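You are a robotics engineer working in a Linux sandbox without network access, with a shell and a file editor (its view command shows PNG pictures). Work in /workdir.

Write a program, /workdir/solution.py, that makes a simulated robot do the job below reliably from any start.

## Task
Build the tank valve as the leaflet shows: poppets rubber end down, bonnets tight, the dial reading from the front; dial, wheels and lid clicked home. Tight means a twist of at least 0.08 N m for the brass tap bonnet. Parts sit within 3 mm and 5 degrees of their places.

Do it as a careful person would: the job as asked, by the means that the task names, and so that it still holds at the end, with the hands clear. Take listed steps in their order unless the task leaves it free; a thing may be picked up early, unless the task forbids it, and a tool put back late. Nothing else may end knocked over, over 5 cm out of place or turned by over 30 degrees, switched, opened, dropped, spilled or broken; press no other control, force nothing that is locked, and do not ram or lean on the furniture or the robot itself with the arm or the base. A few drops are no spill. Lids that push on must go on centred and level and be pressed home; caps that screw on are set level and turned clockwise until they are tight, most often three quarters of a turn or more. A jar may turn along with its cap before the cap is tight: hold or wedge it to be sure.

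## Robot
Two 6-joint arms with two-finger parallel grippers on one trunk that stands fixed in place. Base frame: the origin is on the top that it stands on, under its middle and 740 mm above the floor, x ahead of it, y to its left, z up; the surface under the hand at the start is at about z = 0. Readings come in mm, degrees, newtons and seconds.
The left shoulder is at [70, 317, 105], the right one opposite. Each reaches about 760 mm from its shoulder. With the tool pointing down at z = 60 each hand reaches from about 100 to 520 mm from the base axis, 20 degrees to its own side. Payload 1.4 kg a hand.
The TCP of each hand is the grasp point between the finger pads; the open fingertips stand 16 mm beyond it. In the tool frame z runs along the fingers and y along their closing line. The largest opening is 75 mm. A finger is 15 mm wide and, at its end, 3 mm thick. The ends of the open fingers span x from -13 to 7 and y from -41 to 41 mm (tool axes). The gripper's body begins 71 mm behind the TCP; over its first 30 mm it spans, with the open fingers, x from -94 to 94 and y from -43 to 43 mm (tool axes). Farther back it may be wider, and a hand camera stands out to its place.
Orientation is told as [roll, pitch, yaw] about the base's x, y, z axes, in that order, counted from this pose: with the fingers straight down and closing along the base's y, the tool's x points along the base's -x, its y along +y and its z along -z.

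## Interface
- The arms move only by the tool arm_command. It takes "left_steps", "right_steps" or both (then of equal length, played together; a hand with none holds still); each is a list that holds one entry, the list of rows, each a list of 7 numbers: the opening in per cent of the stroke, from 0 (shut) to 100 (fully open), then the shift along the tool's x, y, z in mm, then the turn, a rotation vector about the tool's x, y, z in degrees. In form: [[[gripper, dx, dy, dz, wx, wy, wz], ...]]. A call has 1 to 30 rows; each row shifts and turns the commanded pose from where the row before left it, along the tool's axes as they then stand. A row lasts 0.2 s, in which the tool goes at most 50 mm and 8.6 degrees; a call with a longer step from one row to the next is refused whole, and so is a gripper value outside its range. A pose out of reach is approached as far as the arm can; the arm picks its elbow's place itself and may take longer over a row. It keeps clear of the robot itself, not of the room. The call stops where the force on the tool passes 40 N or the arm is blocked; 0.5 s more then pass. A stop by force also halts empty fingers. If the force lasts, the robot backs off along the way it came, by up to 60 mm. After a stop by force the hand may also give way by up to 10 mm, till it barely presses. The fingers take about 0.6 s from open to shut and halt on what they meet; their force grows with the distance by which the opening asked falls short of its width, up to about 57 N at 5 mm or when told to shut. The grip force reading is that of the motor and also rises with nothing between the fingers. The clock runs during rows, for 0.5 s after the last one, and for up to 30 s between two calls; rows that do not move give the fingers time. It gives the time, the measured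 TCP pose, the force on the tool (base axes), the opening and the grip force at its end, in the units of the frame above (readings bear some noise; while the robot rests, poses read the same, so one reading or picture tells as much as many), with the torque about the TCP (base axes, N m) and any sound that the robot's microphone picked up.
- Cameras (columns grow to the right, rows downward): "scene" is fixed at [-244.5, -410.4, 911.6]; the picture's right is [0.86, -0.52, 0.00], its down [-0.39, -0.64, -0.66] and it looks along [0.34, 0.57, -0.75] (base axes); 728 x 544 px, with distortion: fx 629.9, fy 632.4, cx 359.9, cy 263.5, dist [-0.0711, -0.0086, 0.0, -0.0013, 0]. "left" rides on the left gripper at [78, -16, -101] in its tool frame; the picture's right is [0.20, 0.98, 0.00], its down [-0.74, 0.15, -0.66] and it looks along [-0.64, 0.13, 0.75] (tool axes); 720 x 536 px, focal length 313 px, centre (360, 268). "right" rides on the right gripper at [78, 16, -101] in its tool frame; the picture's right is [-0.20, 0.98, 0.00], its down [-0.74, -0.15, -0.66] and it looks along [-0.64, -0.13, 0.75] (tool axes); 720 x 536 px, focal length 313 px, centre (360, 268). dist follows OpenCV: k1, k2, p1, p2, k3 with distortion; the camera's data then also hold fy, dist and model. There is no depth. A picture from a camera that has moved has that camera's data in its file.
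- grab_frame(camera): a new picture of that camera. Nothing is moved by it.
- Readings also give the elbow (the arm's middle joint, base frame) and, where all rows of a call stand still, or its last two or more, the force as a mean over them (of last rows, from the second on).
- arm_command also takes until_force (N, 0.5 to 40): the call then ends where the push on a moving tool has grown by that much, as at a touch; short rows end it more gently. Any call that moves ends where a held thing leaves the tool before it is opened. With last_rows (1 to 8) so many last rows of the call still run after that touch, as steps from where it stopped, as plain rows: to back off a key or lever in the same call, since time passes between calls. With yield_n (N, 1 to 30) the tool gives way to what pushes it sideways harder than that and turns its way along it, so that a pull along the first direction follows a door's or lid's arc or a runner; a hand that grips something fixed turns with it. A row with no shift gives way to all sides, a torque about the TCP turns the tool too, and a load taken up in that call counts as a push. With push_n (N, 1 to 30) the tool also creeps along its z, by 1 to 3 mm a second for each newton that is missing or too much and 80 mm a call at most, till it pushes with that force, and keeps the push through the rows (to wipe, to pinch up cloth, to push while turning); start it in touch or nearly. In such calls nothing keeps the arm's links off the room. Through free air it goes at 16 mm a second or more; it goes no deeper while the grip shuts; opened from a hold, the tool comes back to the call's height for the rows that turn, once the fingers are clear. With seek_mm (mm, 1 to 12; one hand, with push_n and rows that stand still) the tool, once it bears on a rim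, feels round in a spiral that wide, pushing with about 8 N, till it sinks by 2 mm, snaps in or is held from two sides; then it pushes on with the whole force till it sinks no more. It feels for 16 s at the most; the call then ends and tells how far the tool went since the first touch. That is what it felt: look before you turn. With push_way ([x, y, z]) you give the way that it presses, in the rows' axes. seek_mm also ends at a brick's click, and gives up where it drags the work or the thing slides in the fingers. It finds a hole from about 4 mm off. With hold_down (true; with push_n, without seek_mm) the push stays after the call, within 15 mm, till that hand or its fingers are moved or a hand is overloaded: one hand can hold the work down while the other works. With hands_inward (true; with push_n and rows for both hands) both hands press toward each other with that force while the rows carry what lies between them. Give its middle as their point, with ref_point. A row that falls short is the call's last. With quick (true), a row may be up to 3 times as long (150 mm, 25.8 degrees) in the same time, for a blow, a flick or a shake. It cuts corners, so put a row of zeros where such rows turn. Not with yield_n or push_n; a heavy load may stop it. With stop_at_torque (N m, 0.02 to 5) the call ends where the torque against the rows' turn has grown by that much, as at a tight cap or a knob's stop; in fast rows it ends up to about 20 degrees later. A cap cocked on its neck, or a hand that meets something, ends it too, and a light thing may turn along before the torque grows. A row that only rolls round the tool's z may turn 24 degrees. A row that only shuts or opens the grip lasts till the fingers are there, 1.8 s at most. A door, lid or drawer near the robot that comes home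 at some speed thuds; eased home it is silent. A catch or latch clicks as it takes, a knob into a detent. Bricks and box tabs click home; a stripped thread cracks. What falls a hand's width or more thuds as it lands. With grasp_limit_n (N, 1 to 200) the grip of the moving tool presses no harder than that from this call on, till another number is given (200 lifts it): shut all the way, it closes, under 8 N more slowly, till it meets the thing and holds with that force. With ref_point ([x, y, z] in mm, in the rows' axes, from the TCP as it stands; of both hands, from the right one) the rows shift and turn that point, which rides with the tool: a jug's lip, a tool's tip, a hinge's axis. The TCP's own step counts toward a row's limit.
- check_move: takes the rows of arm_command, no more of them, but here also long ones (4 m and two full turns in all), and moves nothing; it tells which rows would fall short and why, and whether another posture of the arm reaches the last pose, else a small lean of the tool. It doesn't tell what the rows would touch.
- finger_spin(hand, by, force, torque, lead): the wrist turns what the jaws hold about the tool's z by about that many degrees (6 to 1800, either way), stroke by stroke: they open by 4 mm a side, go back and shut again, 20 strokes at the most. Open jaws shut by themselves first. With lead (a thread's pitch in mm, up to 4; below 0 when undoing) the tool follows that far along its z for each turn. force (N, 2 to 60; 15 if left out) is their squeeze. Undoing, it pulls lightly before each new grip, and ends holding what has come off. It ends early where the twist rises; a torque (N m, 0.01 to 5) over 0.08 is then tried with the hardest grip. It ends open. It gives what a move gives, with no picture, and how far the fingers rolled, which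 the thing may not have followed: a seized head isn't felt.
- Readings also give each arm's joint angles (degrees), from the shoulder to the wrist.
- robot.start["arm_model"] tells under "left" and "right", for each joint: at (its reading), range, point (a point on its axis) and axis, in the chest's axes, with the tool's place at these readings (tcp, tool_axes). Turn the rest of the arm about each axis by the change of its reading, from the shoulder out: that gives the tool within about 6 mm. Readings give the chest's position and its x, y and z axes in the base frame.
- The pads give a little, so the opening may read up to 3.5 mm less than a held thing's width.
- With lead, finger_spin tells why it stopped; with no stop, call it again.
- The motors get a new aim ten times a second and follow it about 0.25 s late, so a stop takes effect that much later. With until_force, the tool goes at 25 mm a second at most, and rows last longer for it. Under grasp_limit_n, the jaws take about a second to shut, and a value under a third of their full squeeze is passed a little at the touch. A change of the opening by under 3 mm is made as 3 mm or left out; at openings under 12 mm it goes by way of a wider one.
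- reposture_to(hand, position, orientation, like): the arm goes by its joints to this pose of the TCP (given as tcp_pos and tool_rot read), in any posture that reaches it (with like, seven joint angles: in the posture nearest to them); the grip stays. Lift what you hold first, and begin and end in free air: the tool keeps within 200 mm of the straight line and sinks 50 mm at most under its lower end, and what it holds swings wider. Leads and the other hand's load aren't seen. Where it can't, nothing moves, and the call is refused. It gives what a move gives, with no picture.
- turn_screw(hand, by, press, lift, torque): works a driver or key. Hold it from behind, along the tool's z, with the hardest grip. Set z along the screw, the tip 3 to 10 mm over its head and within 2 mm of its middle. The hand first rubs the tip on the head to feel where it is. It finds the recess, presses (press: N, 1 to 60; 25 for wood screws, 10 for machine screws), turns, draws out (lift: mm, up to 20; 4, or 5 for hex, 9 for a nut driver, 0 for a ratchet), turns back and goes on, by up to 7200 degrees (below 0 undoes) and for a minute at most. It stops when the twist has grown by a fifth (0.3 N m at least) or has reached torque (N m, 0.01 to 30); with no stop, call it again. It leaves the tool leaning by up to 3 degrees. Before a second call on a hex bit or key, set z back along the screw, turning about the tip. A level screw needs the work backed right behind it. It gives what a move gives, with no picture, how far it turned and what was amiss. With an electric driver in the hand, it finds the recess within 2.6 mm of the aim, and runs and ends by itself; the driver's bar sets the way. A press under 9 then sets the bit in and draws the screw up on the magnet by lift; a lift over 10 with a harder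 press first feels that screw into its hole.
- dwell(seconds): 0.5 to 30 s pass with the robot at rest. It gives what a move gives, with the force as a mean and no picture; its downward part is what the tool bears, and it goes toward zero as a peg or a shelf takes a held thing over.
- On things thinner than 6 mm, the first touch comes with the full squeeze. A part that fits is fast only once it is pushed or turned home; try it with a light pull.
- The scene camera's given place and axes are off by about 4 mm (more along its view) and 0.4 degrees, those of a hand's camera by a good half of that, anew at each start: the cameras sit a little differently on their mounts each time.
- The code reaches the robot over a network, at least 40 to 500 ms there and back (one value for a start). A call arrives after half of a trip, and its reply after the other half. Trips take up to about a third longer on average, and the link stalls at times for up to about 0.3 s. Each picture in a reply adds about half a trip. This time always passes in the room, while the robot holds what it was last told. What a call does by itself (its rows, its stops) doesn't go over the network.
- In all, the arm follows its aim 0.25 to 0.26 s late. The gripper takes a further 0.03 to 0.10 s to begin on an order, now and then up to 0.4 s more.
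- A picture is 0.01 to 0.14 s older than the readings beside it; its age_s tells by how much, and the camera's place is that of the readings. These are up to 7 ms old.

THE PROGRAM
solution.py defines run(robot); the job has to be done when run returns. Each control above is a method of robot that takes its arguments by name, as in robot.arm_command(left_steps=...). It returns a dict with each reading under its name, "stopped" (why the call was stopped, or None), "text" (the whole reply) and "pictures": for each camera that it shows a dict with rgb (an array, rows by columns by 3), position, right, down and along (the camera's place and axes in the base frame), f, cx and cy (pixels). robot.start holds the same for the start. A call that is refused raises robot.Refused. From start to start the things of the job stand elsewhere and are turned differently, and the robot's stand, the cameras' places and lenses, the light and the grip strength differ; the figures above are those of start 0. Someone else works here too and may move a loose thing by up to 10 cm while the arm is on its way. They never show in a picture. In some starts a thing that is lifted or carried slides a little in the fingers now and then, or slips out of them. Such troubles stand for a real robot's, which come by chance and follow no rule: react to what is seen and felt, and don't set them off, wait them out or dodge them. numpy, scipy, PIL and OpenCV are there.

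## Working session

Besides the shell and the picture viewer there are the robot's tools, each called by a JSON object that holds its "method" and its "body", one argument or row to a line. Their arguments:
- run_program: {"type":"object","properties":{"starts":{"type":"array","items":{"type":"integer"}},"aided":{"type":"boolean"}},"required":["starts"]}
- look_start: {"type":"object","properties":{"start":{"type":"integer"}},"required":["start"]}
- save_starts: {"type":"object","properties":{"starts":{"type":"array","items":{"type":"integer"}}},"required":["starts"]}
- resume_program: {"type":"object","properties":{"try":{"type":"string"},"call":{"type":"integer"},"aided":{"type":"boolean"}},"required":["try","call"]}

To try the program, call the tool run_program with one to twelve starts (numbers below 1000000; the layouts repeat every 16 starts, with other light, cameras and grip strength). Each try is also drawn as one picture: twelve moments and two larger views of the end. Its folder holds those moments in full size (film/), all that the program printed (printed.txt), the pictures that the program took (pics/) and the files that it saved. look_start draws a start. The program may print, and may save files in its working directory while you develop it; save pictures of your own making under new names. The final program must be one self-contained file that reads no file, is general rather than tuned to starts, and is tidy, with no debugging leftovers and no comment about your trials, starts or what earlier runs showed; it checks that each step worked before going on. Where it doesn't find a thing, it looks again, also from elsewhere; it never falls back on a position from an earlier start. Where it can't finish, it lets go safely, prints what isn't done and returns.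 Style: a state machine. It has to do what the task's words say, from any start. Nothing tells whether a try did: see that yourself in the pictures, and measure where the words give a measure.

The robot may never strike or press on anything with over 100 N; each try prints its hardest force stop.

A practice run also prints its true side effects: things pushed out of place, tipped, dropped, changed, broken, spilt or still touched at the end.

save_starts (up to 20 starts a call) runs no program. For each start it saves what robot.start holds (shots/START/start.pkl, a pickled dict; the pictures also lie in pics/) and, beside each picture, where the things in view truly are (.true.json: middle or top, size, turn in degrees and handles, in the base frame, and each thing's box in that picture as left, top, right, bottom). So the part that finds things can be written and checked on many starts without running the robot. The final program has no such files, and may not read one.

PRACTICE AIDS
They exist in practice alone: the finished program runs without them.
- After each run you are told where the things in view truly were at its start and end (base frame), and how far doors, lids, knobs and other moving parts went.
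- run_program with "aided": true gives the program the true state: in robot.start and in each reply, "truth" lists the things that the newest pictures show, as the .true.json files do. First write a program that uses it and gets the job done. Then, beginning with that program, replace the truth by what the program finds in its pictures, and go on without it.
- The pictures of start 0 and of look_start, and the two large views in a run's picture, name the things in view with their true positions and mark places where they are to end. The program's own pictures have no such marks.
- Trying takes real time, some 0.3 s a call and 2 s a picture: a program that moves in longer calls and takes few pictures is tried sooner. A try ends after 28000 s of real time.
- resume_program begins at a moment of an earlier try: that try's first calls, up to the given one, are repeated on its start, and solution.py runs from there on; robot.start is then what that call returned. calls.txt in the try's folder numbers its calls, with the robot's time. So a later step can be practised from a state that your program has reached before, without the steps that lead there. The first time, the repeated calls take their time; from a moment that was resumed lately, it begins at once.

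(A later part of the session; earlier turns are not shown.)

View /workdir/v/scene0.png

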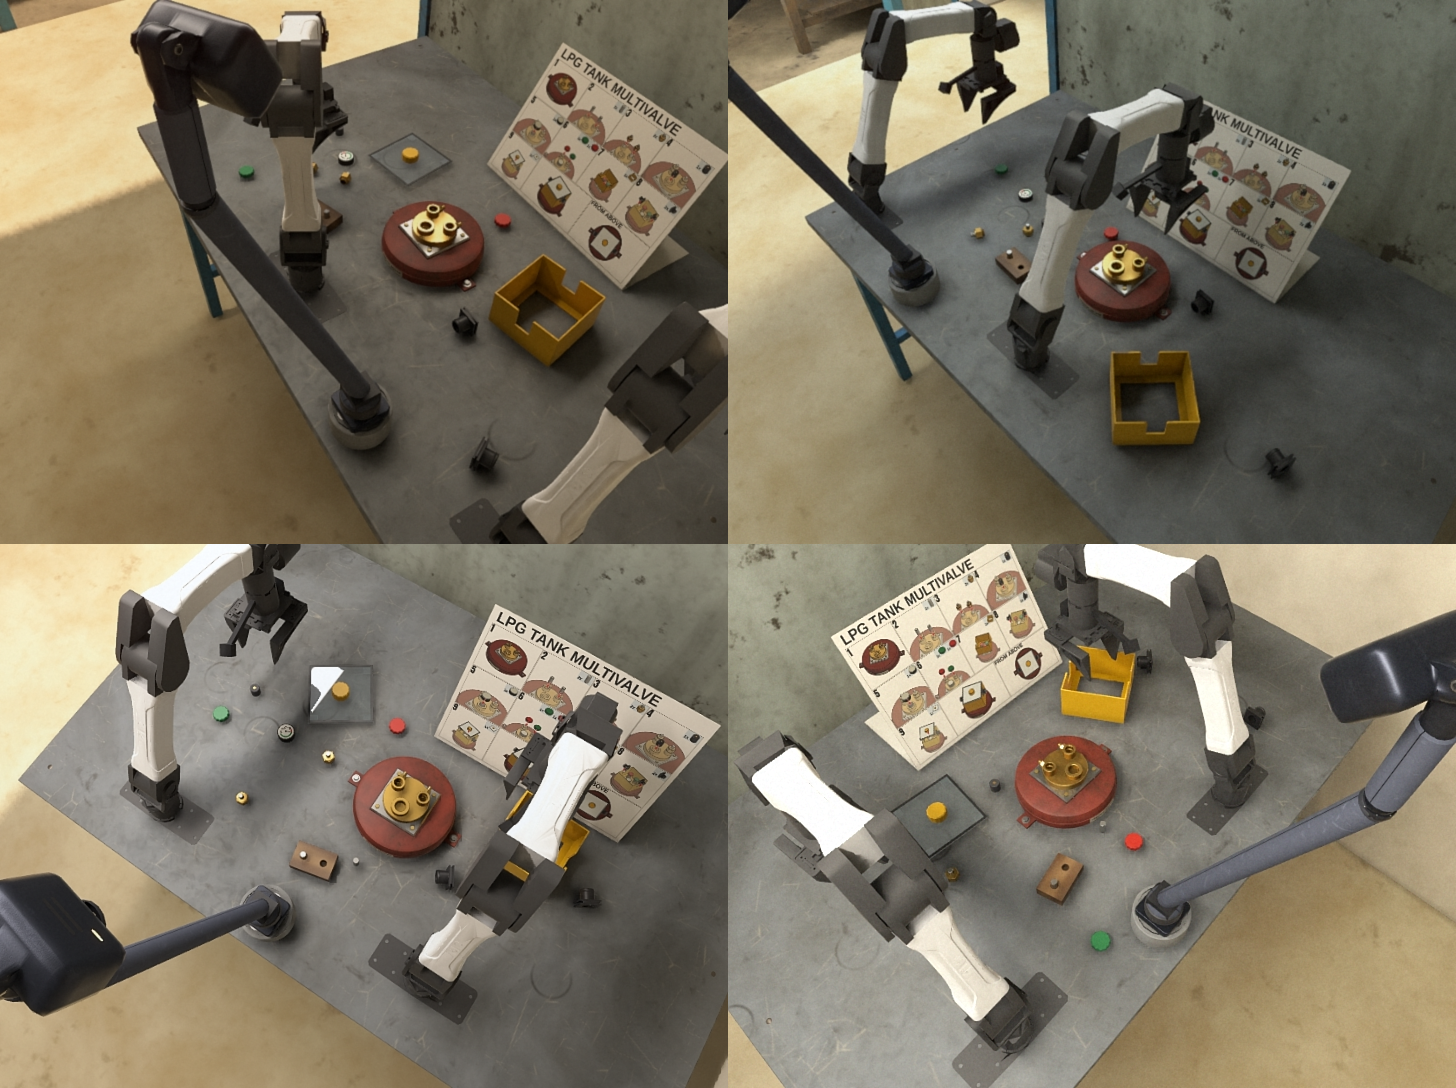

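View /workdir/v/scene1.png

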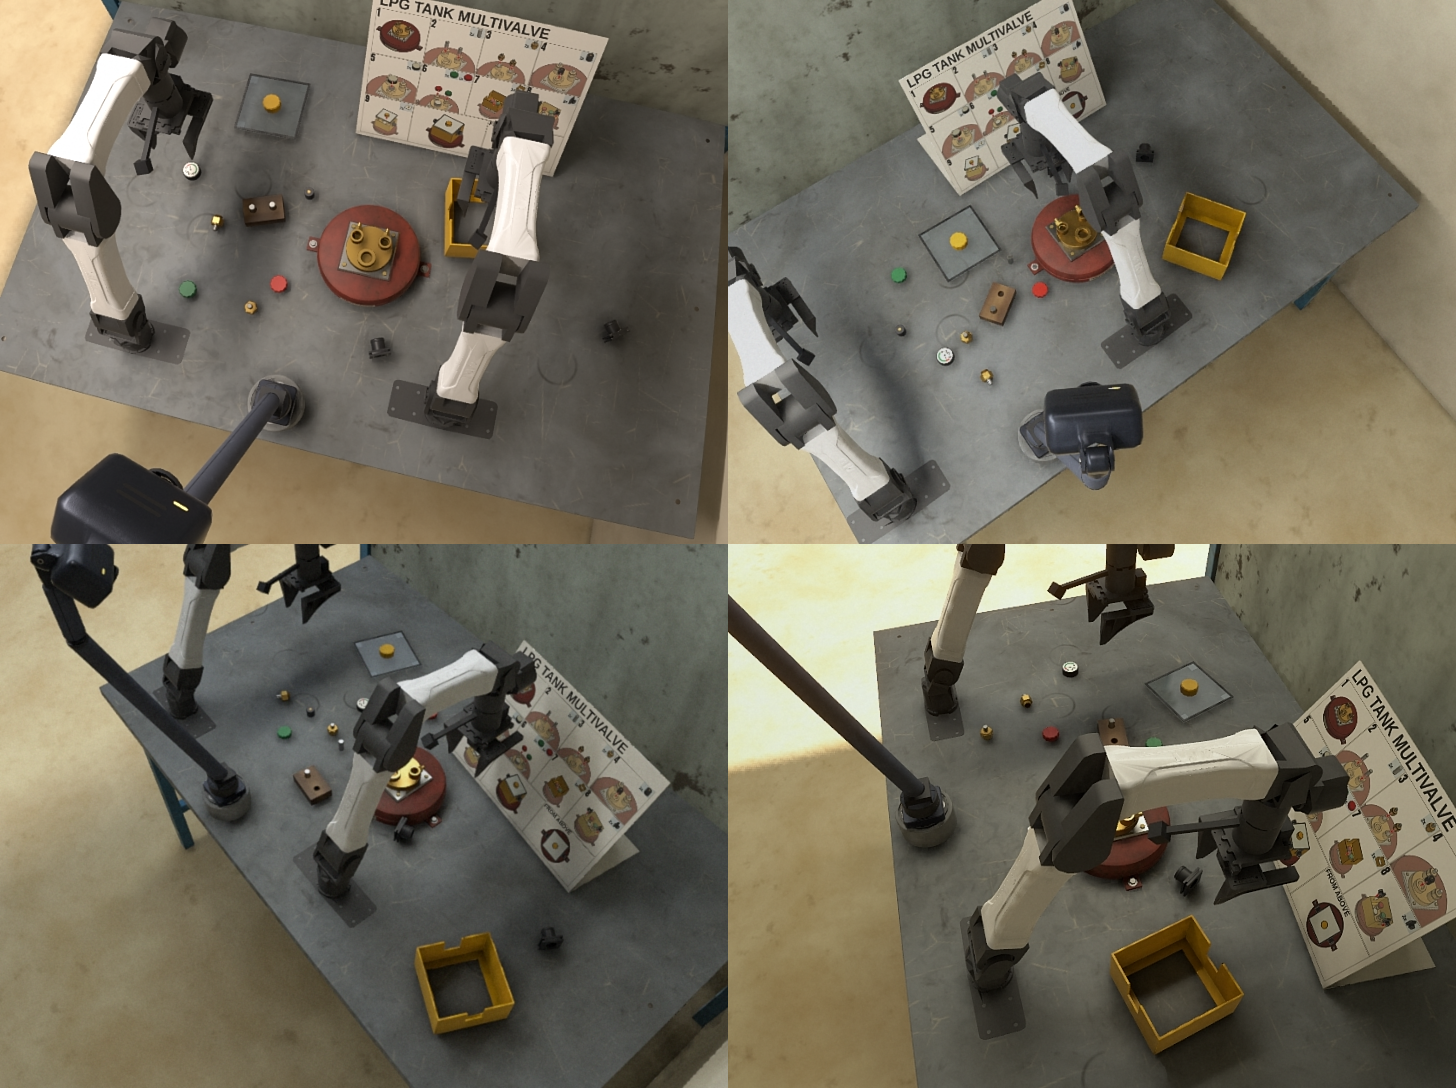

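View /workdir/v/leaf.png

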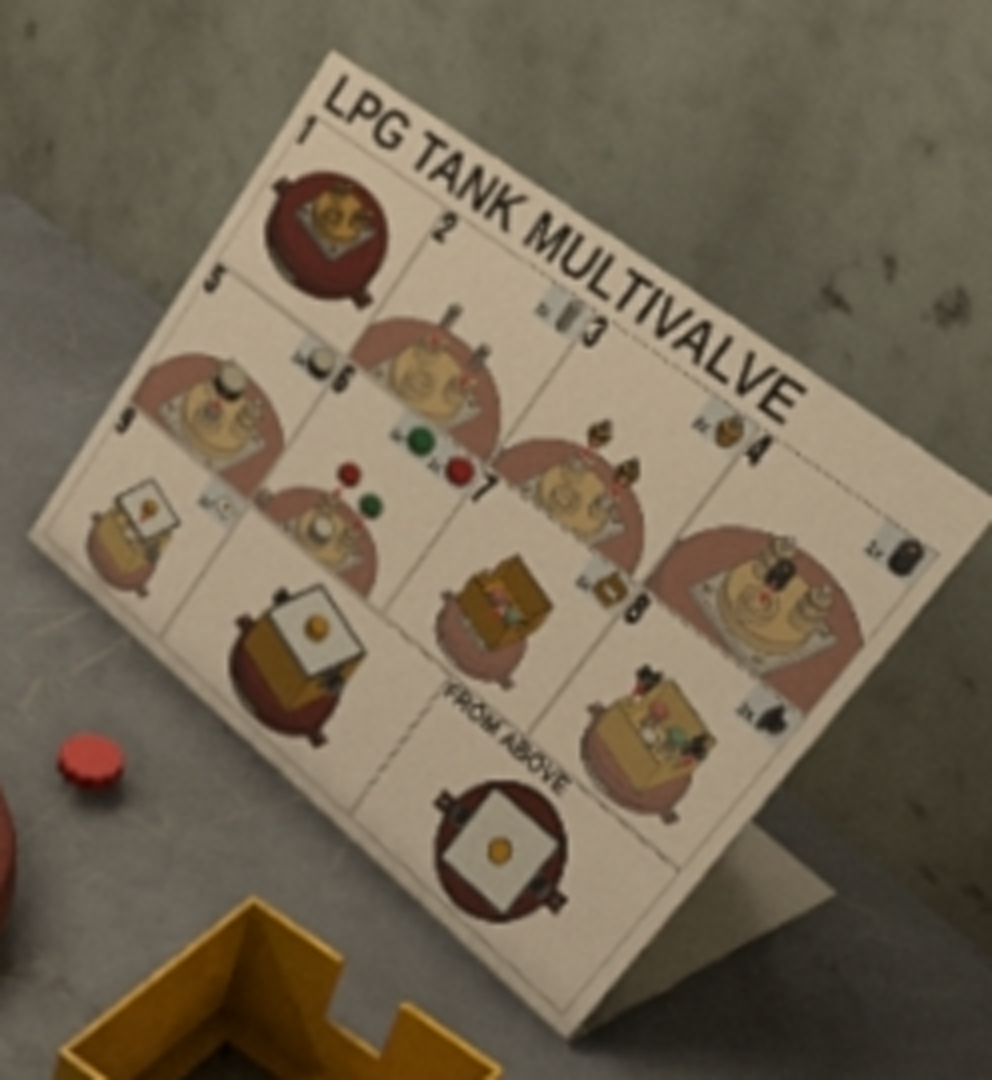

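View /workdir/v/scene2.png

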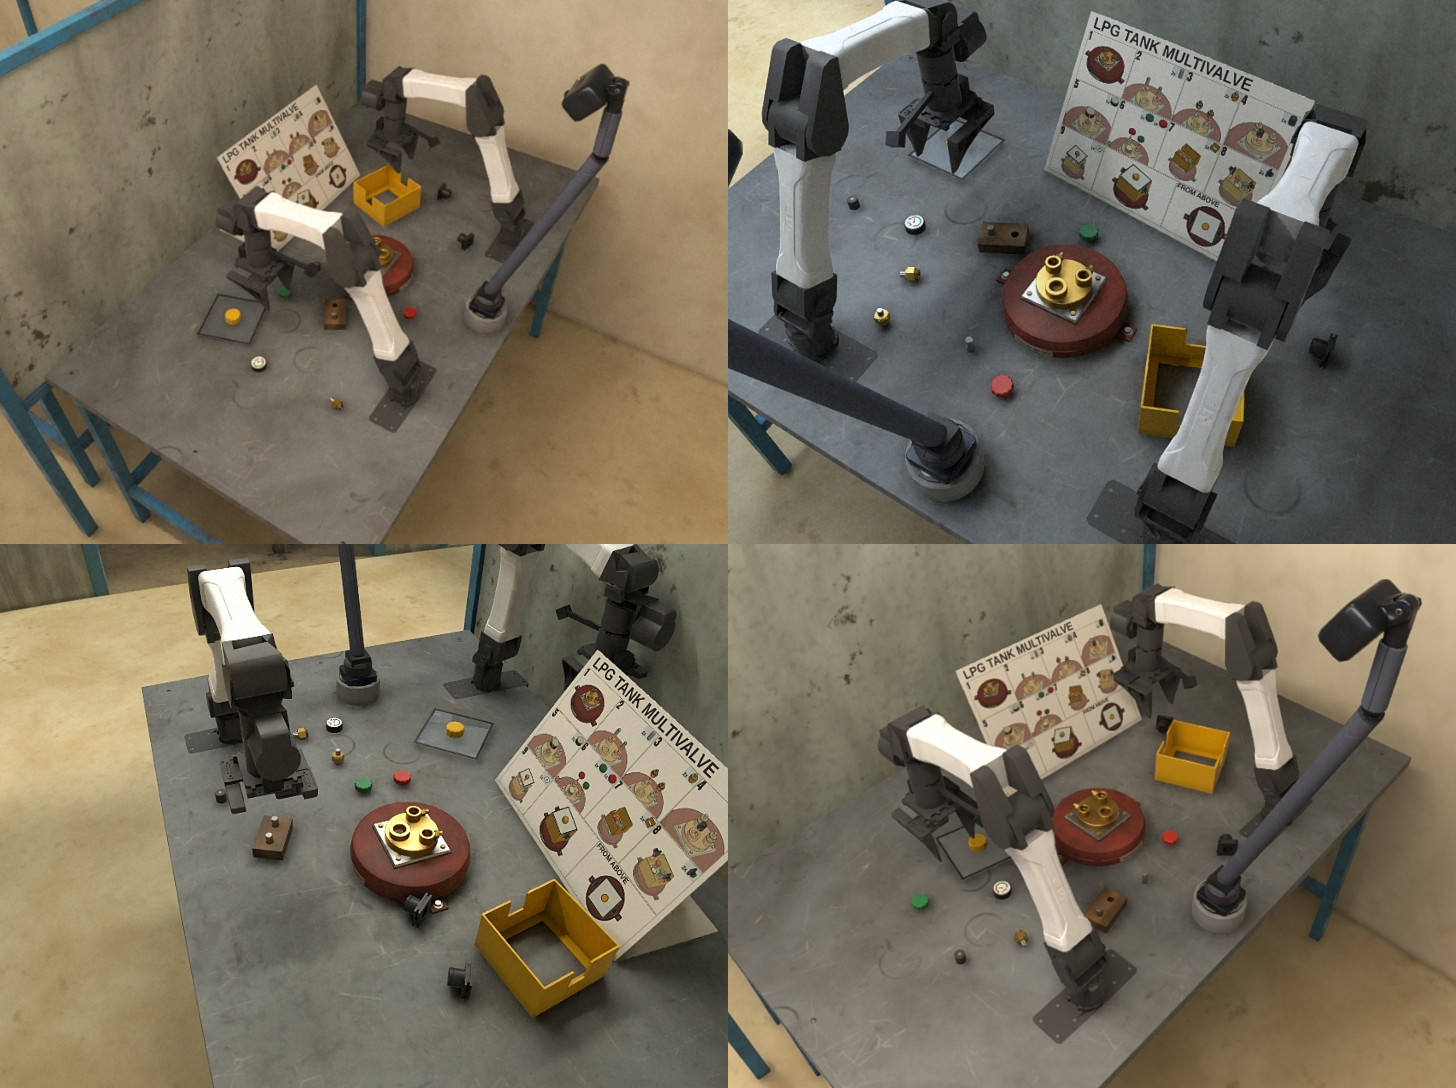

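View /workdir/v/scene3.png

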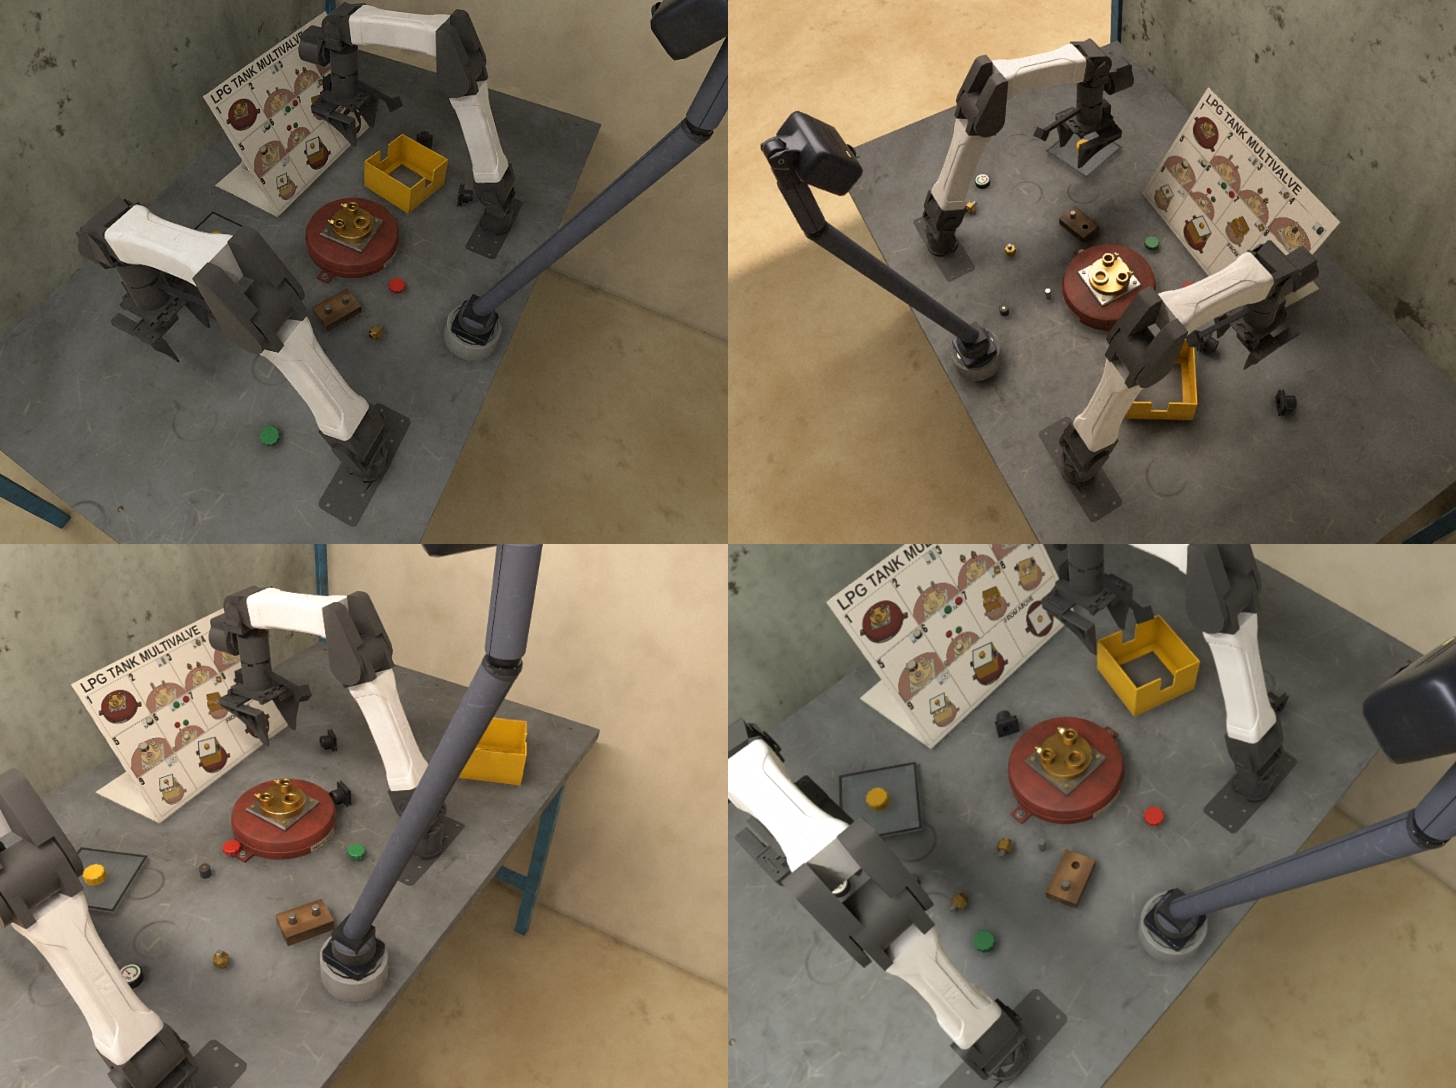

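```bash
cd /workdir && python3 -c "
import json,pickle
for i in range(16):
    s=pickle.load(open(f'shots/{i}/start.pkl','rb'))
    T={}
    for c in ['scene','left','right']:
        for t in json.load(open(f'shots/{i}/pics/000_{c}.true.json'))['things']:
            T[(t['name'],tuple(t['centre']))]=t
    print('==',i,'L',s['left_tcp_pos'],s['left_tool_rot'],'R',s['right_tcp_pos'],s['right_tool_rot'],'base',s['arm_model']['left']['point'][0],s['arm_model']['right']['point'][0], 'cam',s['pictures']['scene']['position'])
    print('   '+'; '.join(f\"{t['name'].split()[-1] if 'wheel' not in t['name'] else t['name'].split()[0]} {int(t['centre'][0])},{int(t['centre'][1])},{int(t['centre'][2])} y{int(t['yaw'])}\"+(f\" T{t['tilt']}\" if t['tilt'] else '') for k,t in sorted(T.items())))
"
```

```text
== 0 L [158.1, 538.8, 125.8] [0.4, 0.3, 0.0] R [397.9, -298.2, 131.0] [0.1, 0.0, -0.3] base [60.0, 300.0, -40.9] [60.0, -300.0, -40.9] cam [-244.5 -410.4  911.6]
   bonnet 217,573,11 y-135 T90; bonnet 268,510,11 y38 T90; lid 426,495,14 y-82; rotor 340,667,10 y-47; green 89,641,8 y-93; dial 302,571,8 y-82; red 478,231,8 y-73; block 162,434,11 y-73; poppet 156,453,24 y-73; poppet 168,415,24 y-73; stub 126,-158,19 y-62; stub 245,59,19 y179; housing 380,0,38 y-169
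== 1 L [398.5, 298.1, 124.6] [-0.1, -0.1, 0.2] R [398.6, -298.3, 130.8] [0.1, -0.1, -0.1] base [60.0, 300.0, -40.9] [60.0, -300.0, -40.9] cam [-278.3 -786.6  862.7]
   bonnet 188,34,11 y152 T90; bonnet 275,-43,16 y-129; lid 520,37,14 y-76; rotor 323,-50,10 y23; green 382,188,8 y-90; dial 358,63,8 y-79; red 406,-183,8 y66; block 186,-106,11 y-94; leaflet 596,-353,133 y-91; poppet 187,-86,24 y-94; stub 199,-747,19 y72; stub 374,-459,19 y172; housing 135,-530,38 y45
== 2 L [399.9, 297.8, 115.9] [-0.2, -0.5, 0.1] R [397.2, -297.6, 131.5] [0.2, 0.2, -0.1] base [60.0, 300.0, -40.9] [60.0, -300.0, -40.9] cam [ -21.6 -225.7 1090.2]
   bonnet 154,176,16 y-51; bonnet 319,83,16 y-98; lid 455,144,14 y33; rotor 362,300,10 y77; green 278,326,8 y77; dial 318,187,8 y148; red 455,4,8 y51; block 129,-14,11 y-77; leaflet 578,-278,133 y-89; poppet 125,6,24 y-77; poppet 171,-82,14 y-155; stub 236,-237,19 y119; stub 350,-483,19 y30; housing 378,-347,38 y87
== 3 L [397.6, 297.6, 131.4] [-0.2, 0.1, 0.1] R [398.8, -298.2, 130.9] [0.1, -0.1, -0.2] base [60.0, 300.0, -40.9] [60.0, -300.0, -40.9] cam [-147.1  349.1  939.9]
   bonnet 328,185,16 y-104; lid 446,119,14 y174; rotor 414,0,10 y-63; green 50,98,8 y27; red 129,-86,8 y-86; block 179,60,11 y-76; leaflet 653,-135,133 y-91; poppet 174,80,24 y-76; poppet 192,-69,14 y35; stub 125,-496,19 y-94; stub 406,-459,19 y43; housing 425,-323,38 y-149
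== 4 L [398.5, 297.8, 132.9] [-0.1, -0.1, 0.2] R [398.2, -298.2, 130.9] [0.2, 0.0, 0.3] base [60.0, 300.0, -40.9] [60.0, -300.0, -40.9] cam [  -9.6 -159.2 1130.6]
   bonnet 162,96,16 y-123; bonnet 311,212,11 y-179 T90; lid 593,174,14 y-88; rotor 416,47,10 y-100; green 169,227,8 y-150; dial 410,297,8 y-120; red 219,57,8 y32; block 359,126,11 y-69; leaflet 667,-224,133 y-90; poppet 352,145,24 y-69; poppet 366,108,24 y-69; stub 143,-159,19 y24; stub 276,-590,19 y37; housing 429,-302,38 y-80
== 5 L [398.5, 297.8, 126.1] [-0.2, -0.2, 0.2] R [399.6, -298.1, 130.1] [0.3, -0.4, 0.5] base [60.0, 300.0, -40.9] [60.0, -300.0, -40.9] cam [-227.    63.2 1396.5]
   bonnet 166,28,11 y174 T90; bonnet 262,18,16 y-57; lid 457,-83,14 y179; rotor 356,123,10 y-149; green 467,64,8 y99; dial 255,75,8 y20; red 262,-166,8 y27; block 287,-75,11 y-54; leaflet 660,-353,133 y-89; poppet 276,-59,24 y-54; poppet 357,-152,14 y-14; stub 402,-553,19 y-39; stub 499,-360,19 y6; housing 150,-520,38 y-148
== 6 L [398.5, 297.8, 125.6] [-0.2, -0.1, 0.1] R [397.1, -297.8, 131.3] [0.2, 0.2, -0.1] base [60.0, 300.0, -40.9] [60.0, -300.0, -40.9] cam [-312.1 -867.6 1225.4]
   bonnet 266,176,11 y154 T90; bonnet 294,15,16 y-74; lid 556,137,14 y-109; rotor 289,95,10 y-34; green 203,80,8 y170; dial 402,35,8 y-96; red 507,-83,8 y-110; block 166,-82,11 y-96; leaflet 537,-414,133 y-98; poppet 168,-63,24 y-96; poppet 281,-34,14 y34; stub 243,-303,19 y-65; stub 303,-653,19 y57; housing 107,-619,38 y-116
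== 7 L [398.8, 297.7, 131.3] [-0.2, -0.2, 0.0] R [398.7, -297.5, 130.7] [0.3, -0.2, -0.1] base [60.0, 300.0, -40.9] [60.0, -300.0, -40.9] cam [ 113.4 -668.5  881.4]
   bonnet 137,181,16 y-86; bonnet 232,254,11 y93 T90; lid 572,192,14 y107; rotor 457,-43,10 y147; green 449,63,8 y80; dial 347,326,8 y34; red 260,147,8 y117; block 377,105,11 y-99; leaflet 655,-268,133 y-96; poppet 380,125,24 y-99; stub 400,-236,19 y120; housing 313,-405,38 y-169
== 8 L [398.2, 298.3, 131.0] [-0.1, -0.1, 0.2] R [397.1, -297.8, 131.1] [0.1, 0.2, -0.1] base [60.0, 300.0, -40.9] [60.0, -300.0, -40.9] cam [-332.  1114.4 1298.2]
   bonnet 172,406,11 y-15 T90; lid 519,334,14 y18; rotor 447,79,10 y-122; green 463,196,8 y21; dial 382,410,8 y67; red 160,91,8 y33; block 315,192,11 y-58; leaflet 662,-111,133 y-92; poppet 304,209,24 y-58; stub 158,-210,19 y-14; stub 294,-362,19 y-177; housing 422,-243,38 y71
== 9 L [398.1, 298.2, 123.5] [-0.1, -0.1, 0.2] R [400.0, -298.1, 130.9] [0.2, -0.6, 0.6] base [60.0, 300.0, -40.9] [60.0, -300.0, -40.9] cam [-252.4 -362.1  903.9]
   bonnet 145,234,16 y-63; bonnet 236,252,11 y120 T90; lid 532,373,14 y88; rotor 318,450,10 y118; green 462,39,8 y-87; dial 331,318,8 y-119; red 137,1,8 y-103; block 379,160,11 y-65; leaflet 633,-27,133 y-98; poppet 171,82,14 y175; poppet 371,178,24 y-65; stub 386,-262,19 y85; stub 421,-388,19 y95; housing 259,-244,38 y-160
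== 10 L [293.1, 376.6, 130.9] [0.0, 0.0, 0.2] R [399.2, -297.6, 130.7] [0.2, -0.4, -0.1] base [60.0, 300.0, -40.9] [60.0, -300.0, -40.9] cam [1126.9 -399.4  777.3]
   bonnet 121,-170,11 y-95 T90; bonnet 221,-121,16 y-10; lid 221,137,14 y46; rotor 254,-361,10 y-95; green 313,-101,8 y142; dial 109,-92,8 y-1; red 318,-23,8 y99; block 390,-294,11 y-28; leaflet 595,227,133 y-4; poppet 372,-285,24 y-28; poppet 408,-304,24 y-28; stub 615,-125,19 y-141; stub 750,-116,19 y-120; housing 753,14,38 y-171
== 11 L [398.9, 298.0, 131.4] [-0.2, -0.2, 0.1] R [398.6, -297.6, 131.1] [0.2, -0.1, -0.1] base [60.0, 300.0, -40.9] [60.0, -300.0, -40.9] cam [-390.2  753.6 1059.9]
   bonnet 220,304,11 y159 T90; lid 460,208,14 y76; rotor 273,406,10 y-171; green 427,380,8 y-163; dial 336,251,8 y-99; red 184,-82,8 y45; block 155,150,11 y-78; leaflet 608,-154,133 y-94; poppet 151,38,14 y49; poppet 151,169,24 y-78; stub 84,-142,19 y-46; stub 431,-361,19 y116; housing 295,-298,38 y22
== 12 L [400.1, 297.9, 108.5] [-0.1, -0.4, 0.1] R [398.8, -297.8, 131.0] [0.2, -0.2, -0.1] base [60.0, 300.0, -40.9] [60.0, -300.0, -40.9] cam [-68.  547.6 876.4]
   bonnet 159,81,11 y-100 T90; bonnet 374,174,11 y-1 T90; lid 566,54,14 y89; rotor 529,166,10 y70; green 220,345,8 y-178; red 174,-34,8 y-28; block 250,75,11 y-116; leaflet 578,-294,133 y-94; poppet 241,57,24 y-116; poppet 258,93,24 y-116; stub 148,-333,19 y-160; stub 317,-473,19 y-67; housing 295,-315,38 y166
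== 13 L [400.0, 297.7, 115.2] [-0.2, -0.4, 0.0] R [396.9, -298.3, 131.4] [0.1, 0.3, -0.2] base [60.0, 300.0, -40.9] [60.0, -300.0, -40.9] cam [-138.7 -666.4 1276.7]
   bonnet 160,357,11 y24 T90; bonnet 180,197,16 y-120; lid 481,376,14 y107; rotor 97,68,10 y-91; green 461,48,8 y-164; dial 219,416,8 y135; red 460,-96,8 y-166; block 348,179,11 y-76; leaflet 617,-28,133 y-92; poppet 195,52,14 y-32; poppet 343,198,24 y-76; stub 414,-225,19 y-68; stub 465,-409,19 y-30; housing 275,-241,38 y-123
== 14 L [396.9, 297.7, 131.6] [-0.2, 0.2, 0.1] R [399.4, -298.1, 130.4] [0.2, -0.4, -0.2] base [60.0, 300.0, -40.9] [60.0, -300.0, -40.9] cam [-338.8  443.1  771.4]
   bonnet 173,106,16 y-85; bonnet 380,244,11 y87 T90; lid 480,112,14 y-64; rotor 336,-13,10 y57; green 149,-208,8 y24; dial 265,206,8 y-152; red 341,-84,8 y81; block 118,-27,11 y-119; leaflet 624,-258,133 y-85; poppet 109,-45,24 y-119; poppet 128,-10,24 y-119; stub 267,-313,19 y66; stub 409,-454,19 y54; housing 83,-614,38 y24
== 15 L [397.9, 297.7, 131.0] [-0.1, 0.1, 0.1] R [398.5, -298.4, 130.8] [0.1, -0.2, -0.2] base [60.0, 300.0, -40.9] [60.0, -300.0, -40.9] cam [-115.6  316.1  939.6]
   bonnet 273,192,11 y91 T90; bonnet 287,78,11 y119 T90; lid 508,160,14 y144; rotor 352,215,10 y166; green 198,205,8 y23; dial 437,302,8 y-114; red 145,-133,8 y3; block 170,43,11 y-70; leaflet 642,-175,133 y-85; poppet 163,62,24 y-70; poppet 245,32,14 y101; stub 131,-465,19 y-7; stub 464,-98,19 y-26; housing 352,-361,38 y-18
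```

{"method": "look_start", "body": {
  "start": 10
}}

```text
clock: 0.0
left_tcp_pos: [293.1, 376.6, 130.9]
left_tool_rot: [0.0, 0.0, 0.2]
left_contact_force: [-0.8, 0.0, 0.7]
left_wrist_torque: [-0.01, -0.02, 0.04]
left_grip_width: 75.0
left_grasp_force: 0.0
left_joint angles: [-15.5, 3.3, 0.0, 99.8, 76.8, 89.9, -15.3]
left_elbow: [94.1, 309.1, 369.1]
right_tcp_pos: [399.2, -297.6, 130.7]
right_tool_rot: [0.2, -0.4, -0.1]
right_contact_force: [-1.0, -0.4, 0.2]
right_wrist_torque: [0.02, 0.03, 0.01]
right_grip_width: 75.0
right_grasp_force: 0.1
right_joint angles: [0.3, 24.9, 0.0, 72.9, 81.9, 89.8, 0.4]
right_elbow: [191.1, -298.9, 344.9]
chest position: [0.1, 0.1, 105.0]
chest axes: [[1.0, 0.0, 0.0], [0.0, 1.0, 0.0], [0.0, 0.0, 1.0]]
pictures: runs/002_start10/pics/000_scene.png, runs/002_start10/pics/000_right.png, runs/002_start10/pics/000_left.png
```

```bash
cd /workdir && python3 -c "
import cv2,numpy as np
ims=[cv2.imread(f'shots/{i}/pics/000_{c}.png') for i,c in [(4,'right'),(5,'right'),(10,'right'),(6,'right')]]
cv2.imwrite(f'v/a.png',np.vstack([np.hstack(ims[:2]),np.hstack(ims[2:])]))
"; ls pics; ls
```

```text
pics
runs
shots
start0
v
```

View /workdir/v/a.png

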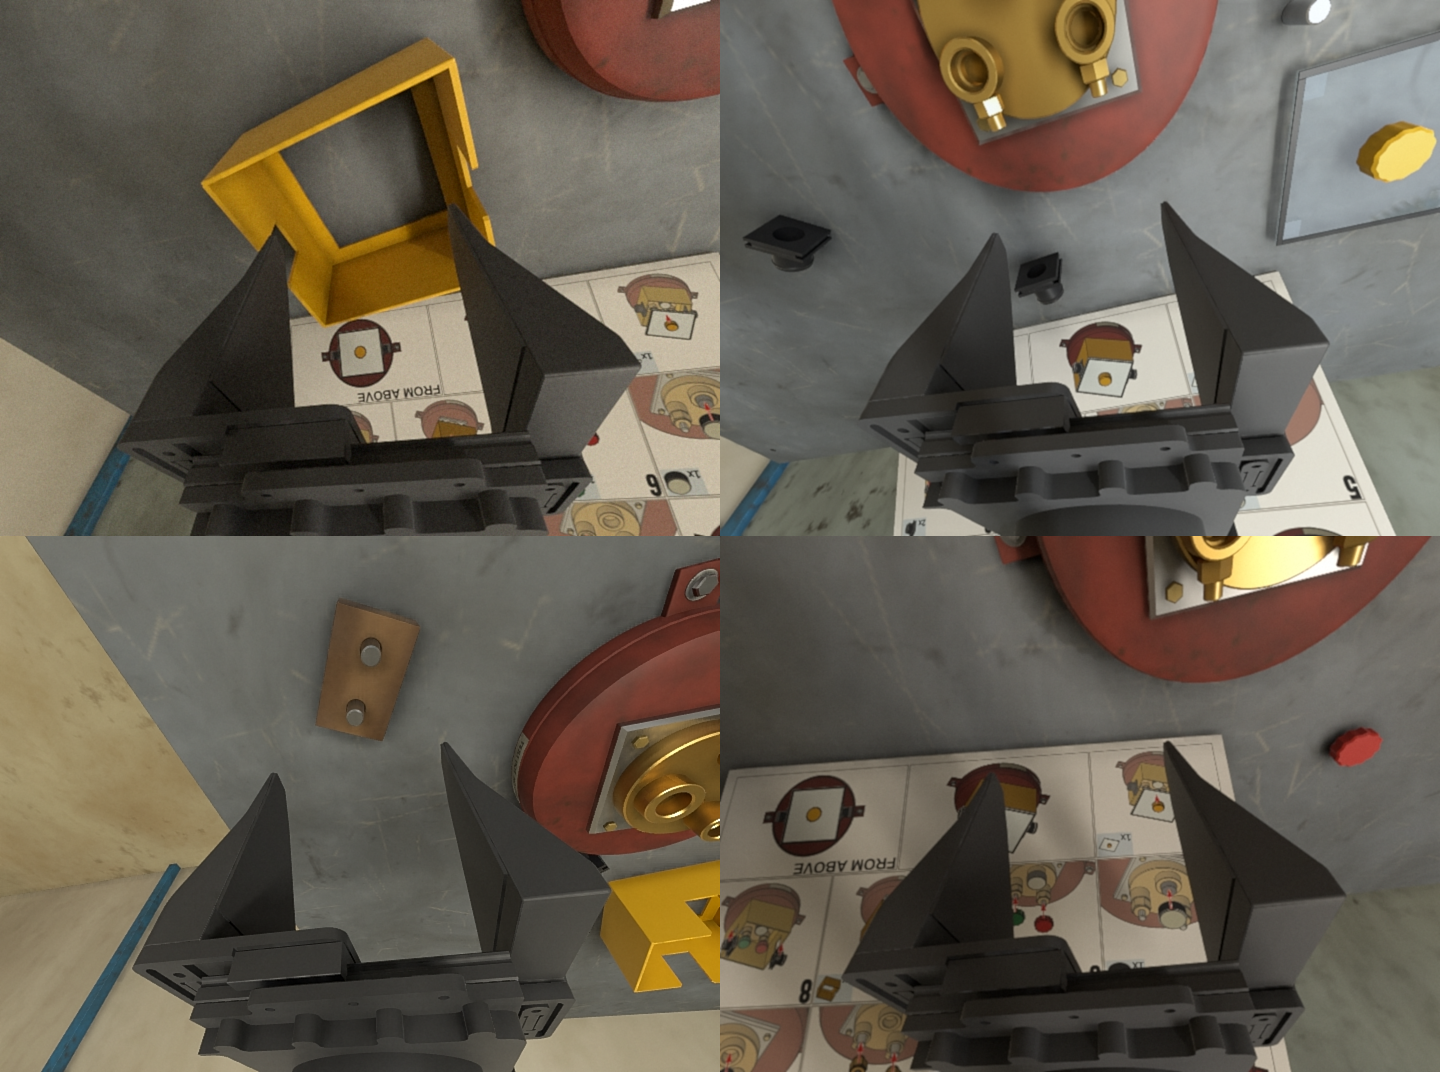

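View /workdir/runs/002_start10/pics/000_scene.png

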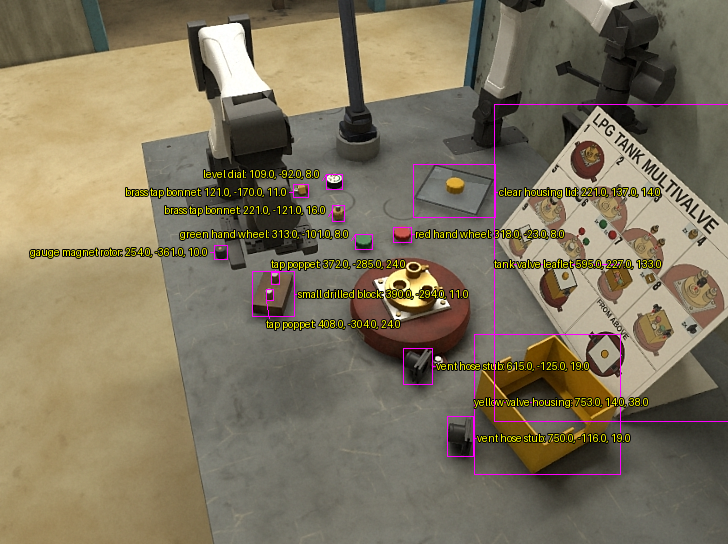

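```bash
cd /workdir && python3 -c "
import json,pickle
for i in range(16):
    s=pickle.load(open(f'shots/{i}/start.pkl','rb'))
    print(i,[(c,p['f'],p['cx'],p['cy'],p['rgb'].shape[:2], p.get('dist')) for c,p in s['pictures'].items()])
"; ls -R runs; cat shots/10/pics/000_scene.true.json | python3 -m json.tool | grep -A25 leaflet | head -50
```

```text
0 [('scene', 629.9, 359.9, 263.5, (544, 728), array([-0.0711, -0.0086,  0.    , -0.0013,  0.    ])), ('right', 313.0, 360.0, 268.0, (536, 720), None), ('left', 313.0, 360.0, 268.0, (536, 720), None)]
1 [('scene', 541.8, 359.9, 263.5, (544, 728), array([-0.0711, -0.0086,  0.    , -0.0013,  0.    ])), ('right', 313.0, 360.0, 268.0, (536, 720), None), ('left', 313.0, 360.0, 268.0, (536, 720), None)]
2 [('scene', 574.6, 359.9, 263.5, (544, 728), array([-0.0711, -0.0086,  0.    , -0.0013,  0.    ])), ('right', 313.0, 360.0, 268.0, (536, 720), None), ('left', 313.0, 360.0, 268.0, (536, 720), None)]
3 [('scene', 571.2, 359.9, 263.5, (544, 728), array([-0.0711, -0.0086,  0.    , -0.0013,  0.    ])), ('right', 313.0, 360.0, 268.0, (536, 720), None), ('left', 313.0, 360.0, 268.0, (536, 720), None)]
4 [('scene', 593.1, 359.9, 263.5, (544, 728), array([-0.0711, -0.0086,  0.    , -0.0013,  0.    ])), ('right', 313.0, 360.0, 268.0, (536, 720), None), ('left', 313.0, 360.0, 268.0, (536, 720), None)]
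5 [('scene', 691.9, 359.9, 263.5, (544, 728), array([-0.0711, -0.0086,  0.    , -0.0013,  0.    ])), ('right', 313.0, 360.0, 268.0, (536, 720), None), ('left', 313.0, 360.0, 268.0, (536, 720), None)]
6 [('scene', 696.3, 359.9, 263.5, (544, 728), array([-0.0711, -0.0086,  0.    , -0.0013,  0.    ])), ('right', 313.0, 360.0, 268.0, (536, 720), None), ('left', 313.0, 360.0, 268.0, (536, 720), None)]
7 [('scene', 597.0, 359.9, 263.5, (544, 728), array([-0.0711, -0.0086,  0.    , -0.0013,  0.    ])), ('right', 313.0, 360.0, 268.0, (536, 720), None), ('left', 313.0, 360.0, 268.0, (536, 720), None)]
8 [('scene', 696.3, 359.9, 263.5, (544, 728), array([-0.0711, -0.0086,  0.    , -0.0013,  0.    ])), ('right', 313.0, 360.0, 268.0, (536, 720), None), ('left', 313.0, 360.0, 268.0, (536, 720), None)]
9 [('scene', 696.3, 359.9, 263.5, (544, 728), array([-0.0711, -0.0086,  0.    , -0.0013,  0.    ])), ('right', 313.0, 360.0, 268.0, (536, 720), None), ('left', 313.0, 360.0, 268.0, (536, 720), None)]
10 [('scene', 609.6, 359.9, 263.5, (544, 728), array([-0.0711, -0.0086,  0.    , -0.0013,  0.    ])), ('right', 313.0, 360.0, 268.0, (536, 720), None), ('left', 313.0, 360.0, 268.0, (536, 720), None)]
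11 [('scene', 696.3, 359.9, 263.5, (544, 728), array([-0.0711, -0.0086,  0.    , -0.0013,  0.    ])), ('right', 313.0, 360.0, 268.0, (536, 720), None), ('left', 313.0, 360.0, 268.0, (536, 720), None)]
12 [('scene', 530.7, 359.9, 263.5, (544, 728), array([-0.0711, -0.0086,  0.    , -0.0013,  0.    ])), ('right', 313.0, 360.0, 268.0, (536, 720), None), ('left', 313.0, 360.0, 268.0, (536, 720), None)]
13 [('scene', 696.3, 359.9, 263.5, (544, 728), array([-0.0711, -0.0086,  0.    , -0.0013,  0.    ])), ('right', 313.0, 360.0, 268.0, (536, 720), None), ('left', 313.0, 360.0, 268.0, (536, 720), None)]
14 [('scene', 612.8, 359.9, 263.5, (544, 728), array([-0.0711, -0.0086,  0.    , -0.0013,  0.    ])), ('right', 313.0, 360.0, 268.0, (536, 720), None), ('left', 313.0, 360.0, 268.0, (536, 720), None)]
15 [('scene', 638.1, 359.9, 263.5, (544, 728), array([-0.0711, -0.0086,  0.    , -0.0013,  0.    ])), ('right', 313.0, 360.0, 268.0, (536, 720), None), ('left', 313.0, 360.0, 268.0, (536, 720), None)]
runs:
002_start10

runs/002_start10:
pics

runs/002_start10/pics:
000_left.json
000_left.png
000_right.json
000_right.png
000_scene.json
000_scene.png
            "name": "tank valve leaflet",
            "centre": [
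                595.0,
                227.0,
                133.0
            ],
            "size": [
                420.0,
                193.0,
                265.0
            ],
            "yaw": -4.0,
            "tilt": 0,
            "foot_top_z": [
                0.0,
                265.0
            ],
            "box": [
                494,
                104,
                743,
                421
            ]
        }
    ]
}
```

```bash
cd /workdir && pip list 2>/dev/null | head -50; which gcc g++ cc; mkdir -p dev && cat > dev/kin0.py <<'EOF'
import pickle, numpy as np
from scipy.spatial.transform import Rotation as Rot
for i in [0,1,10]:
    s=pickle.load(open(f'shots/{i}/start.pkl','rb'))
    for h in ['left','right']:
        m=s['arm_model'][h]
        P=np.array(m['point']);A=np.array(m['axis']);at=np.array(m['at'])
        # unwind to zero pose
        tgt=np.array([0,0,0,90,0,90,0.])
        T=np.eye(4);Ps=[];As=[]
        for j in range(7):
            Ps.append(T[:3,:3]@P[j]+T[:3,3]);As.append(T[:3,:3]@A[j])
            if j==2: continue
            R=Rot.from_rotvec(A[j]/np.linalg.norm(A[j])*np.radians(tgt[j]-at[j])).as_matrix()
            E=np.eye(4);E[:3,:3]=R;E[:3,3]=P[j]-R@P[j]
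            T=T@E
        print(i,h);print(np.round(np.hstack([Ps,As]),3).tolist())
        print(np.round(T[:3,:3]@np.array(m['tcp'])+T[:3,3],2), np.round(np.array(m['tool_axes'])@T[:3,:3].T,4).tolist())
EOF
python3 dev/kin0.py
```

```text
0 left
[[60.0, 300.0, -40.9, 0.0, 0.0, -1.0], [79.962, 299.985, 0.0, -0.0, 1.0, 0.0], [79.962, 299.985, 0.0, 0.0, 0.0, 0.0], [80.001, 299.922, 264.058, -0.0, 1.0, 0.0], [325.006, 300.015, 324.057, -0.0, 1.0, 0.0], [398.996, 300.055, 363.54, -0.0, -0.0, 1.0], [434.307, 300.027, 324.1, -1.0, -0.0, -0.0]]
[565.27 299.96 280.06] [[0.0001, 0.0001, -1.0], [-0.0001, 1.0, 0.0001], [1.0, 0.0001, 0.0001]]
0 right
[[60.0, -300.0, -40.9, 0.0, 0.0, 1.0], [80.0, -299.966, 0.0, 0.0, 1.0, 0.0], [80.0, -299.966, 0.0, 0.0, 0.0, 0.0], [79.988, -299.921, 264.021, 0.0, 1.0, -0.0], [324.943, -299.952, 324.071, 0.0, 1.0, 0.0], [398.95, -299.988, 363.658, 0.0, -0.0, -1.0], [434.243, -300.045, 324.152, 1.0, -0.0, 0.0]]
[ 565.24 -300.06  280.13] [[0.0, -0.0001, -1.0], [0.0001, 1.0, -0.0001], [1.0, -0.0001, 0.0]]
1 left
[[60.0, 300.0, -40.9, 0.0, 0.0, -1.0], [80.0, 299.97, 0.0, 0.0, 1.0, 0.0], [80.0, 299.97, 0.0, 0.0, 0.0, 0.0], [79.956, 299.957, 264.035, 0.0, 1.0, 0.0], [325.05, 299.935, 323.985, 0.0, 1.0, 0.0], [399.04, 299.972, 363.417, 0.0, -0.0, 1.0], [434.35, 299.996, 323.937, -1.0, 0.0, 0.0]]
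[565.35 299.96 279.94] [[-0.0001, 0.0, -1.0], [0.0, 1.0, 0.0], [1.0, -0.0001, -0.0001]]
1 right
[[60.0, -300.0, -40.9, 0.0, 0.0, 1.0], [80.0, -299.977, 0.0, 0.0, 1.0, 0.0], [80.0, -299.977, 0.0, 0.0, 0.0, 0.0], [79.981, -299.999, 264.014, 0.0, 1.0, -0.0], [324.955, -299.962, 324.035, 0.0, 1.0, -0.0], [398.952, -300.016, 363.554, 0.0, -0.0, -1.0], [434.256, -300.029, 324.068, 1.0, 0.0, 0.0]]
[ 565.25 -299.97  280.05] [[0.0001, 0.0, -1.0], [0.0, 1.0, 0.0], [1.0, 0.0, 0.0001]]
10 left
[[60.0, 300.0, -40.9, 0.0, 0.0, -1.0], [80.014, 299.95, -0.0, 0.0, 1.0, 0.0], [80.014, 299.95, -0.0, 0.0, 0.0, 0.0], [80.034, 299.946, 264.047, 0.0, 1.0, 0.0], [324.981, 299.956, 324.046, 0.0, 1.0, 0.0], [398.981, 299.987, 363.593, -0.0, 0.0, 1.0], [434.282, 299.983, 324.046, -1.0, 0.0, -0.0]]
[565.27 300.04 280.11] [[0.0001, 0.0001, -1.0], [0.0001, 1.0, 0.0001], [1.0, -0.0001, 0.0001]]
10 right
[[60.0, -300.0, -40.9, 0.0, 0.0, 1.0], [80.0, -299.994, 0.0, -0.0, 1.0, 0.0], [80.0, -299.994, 0.0, 0.0, 0.0, 0.0], [79.987, -300.027, 264.063, -0.0, 1.0, -0.0], [324.968, -300.009, 323.971, -0.0, 1.0, 0.0], [398.918, -299.995, 363.508, -0.0, -0.0, -1.0], [434.17, -300.002, 323.986, 1.0, 0.0, -0.0]]
[ 565.2  -299.94  279.96] [[-0.0001, 0.0001, -1.0], [-0.0001, 1.0, -0.0], [1.0, 0.0001, -0.0001]]which: no gcc in (/usr/local/sbin:/usr/local/bin:/usr/sbin:/usr/bin:/sbin:/bin)
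which: no g++ in (/usr/local/sbin:/usr/local/bin:/usr/sbin:/usr/bin:/sbin:/bin)
which: no cc in (/usr/local/sbin:/usr/local/bin:/usr/sbin:/usr/bin:/sbin:/bin)
```

{"method": "save_starts", "body": {
  "starts": [16,26,42,17,1001,1002]
}}

```text
shots/16: start.pkl, pics/000_scene.true.json, pics/000_right.true.json, pics/000_left.true.json
shots/26: start.pkl, pics/000_scene.true.json, pics/000_right.true.json, pics/000_left.true.json
shots/42: start.pkl, pics/000_scene.true.json, pics/000_right.true.json, pics/000_left.true.json
shots/17: start.pkl, pics/000_scene.true.json, pics/000_right.true.json, pics/000_left.true.json
shots/1001: start.pkl, pics/000_scene.true.json, pics/000_right.true.json, pics/000_left.true.json
shots/1002: start.pkl, pics/000_scene.true.json, pics/000_right.true.json, pics/000_left.true.json
```

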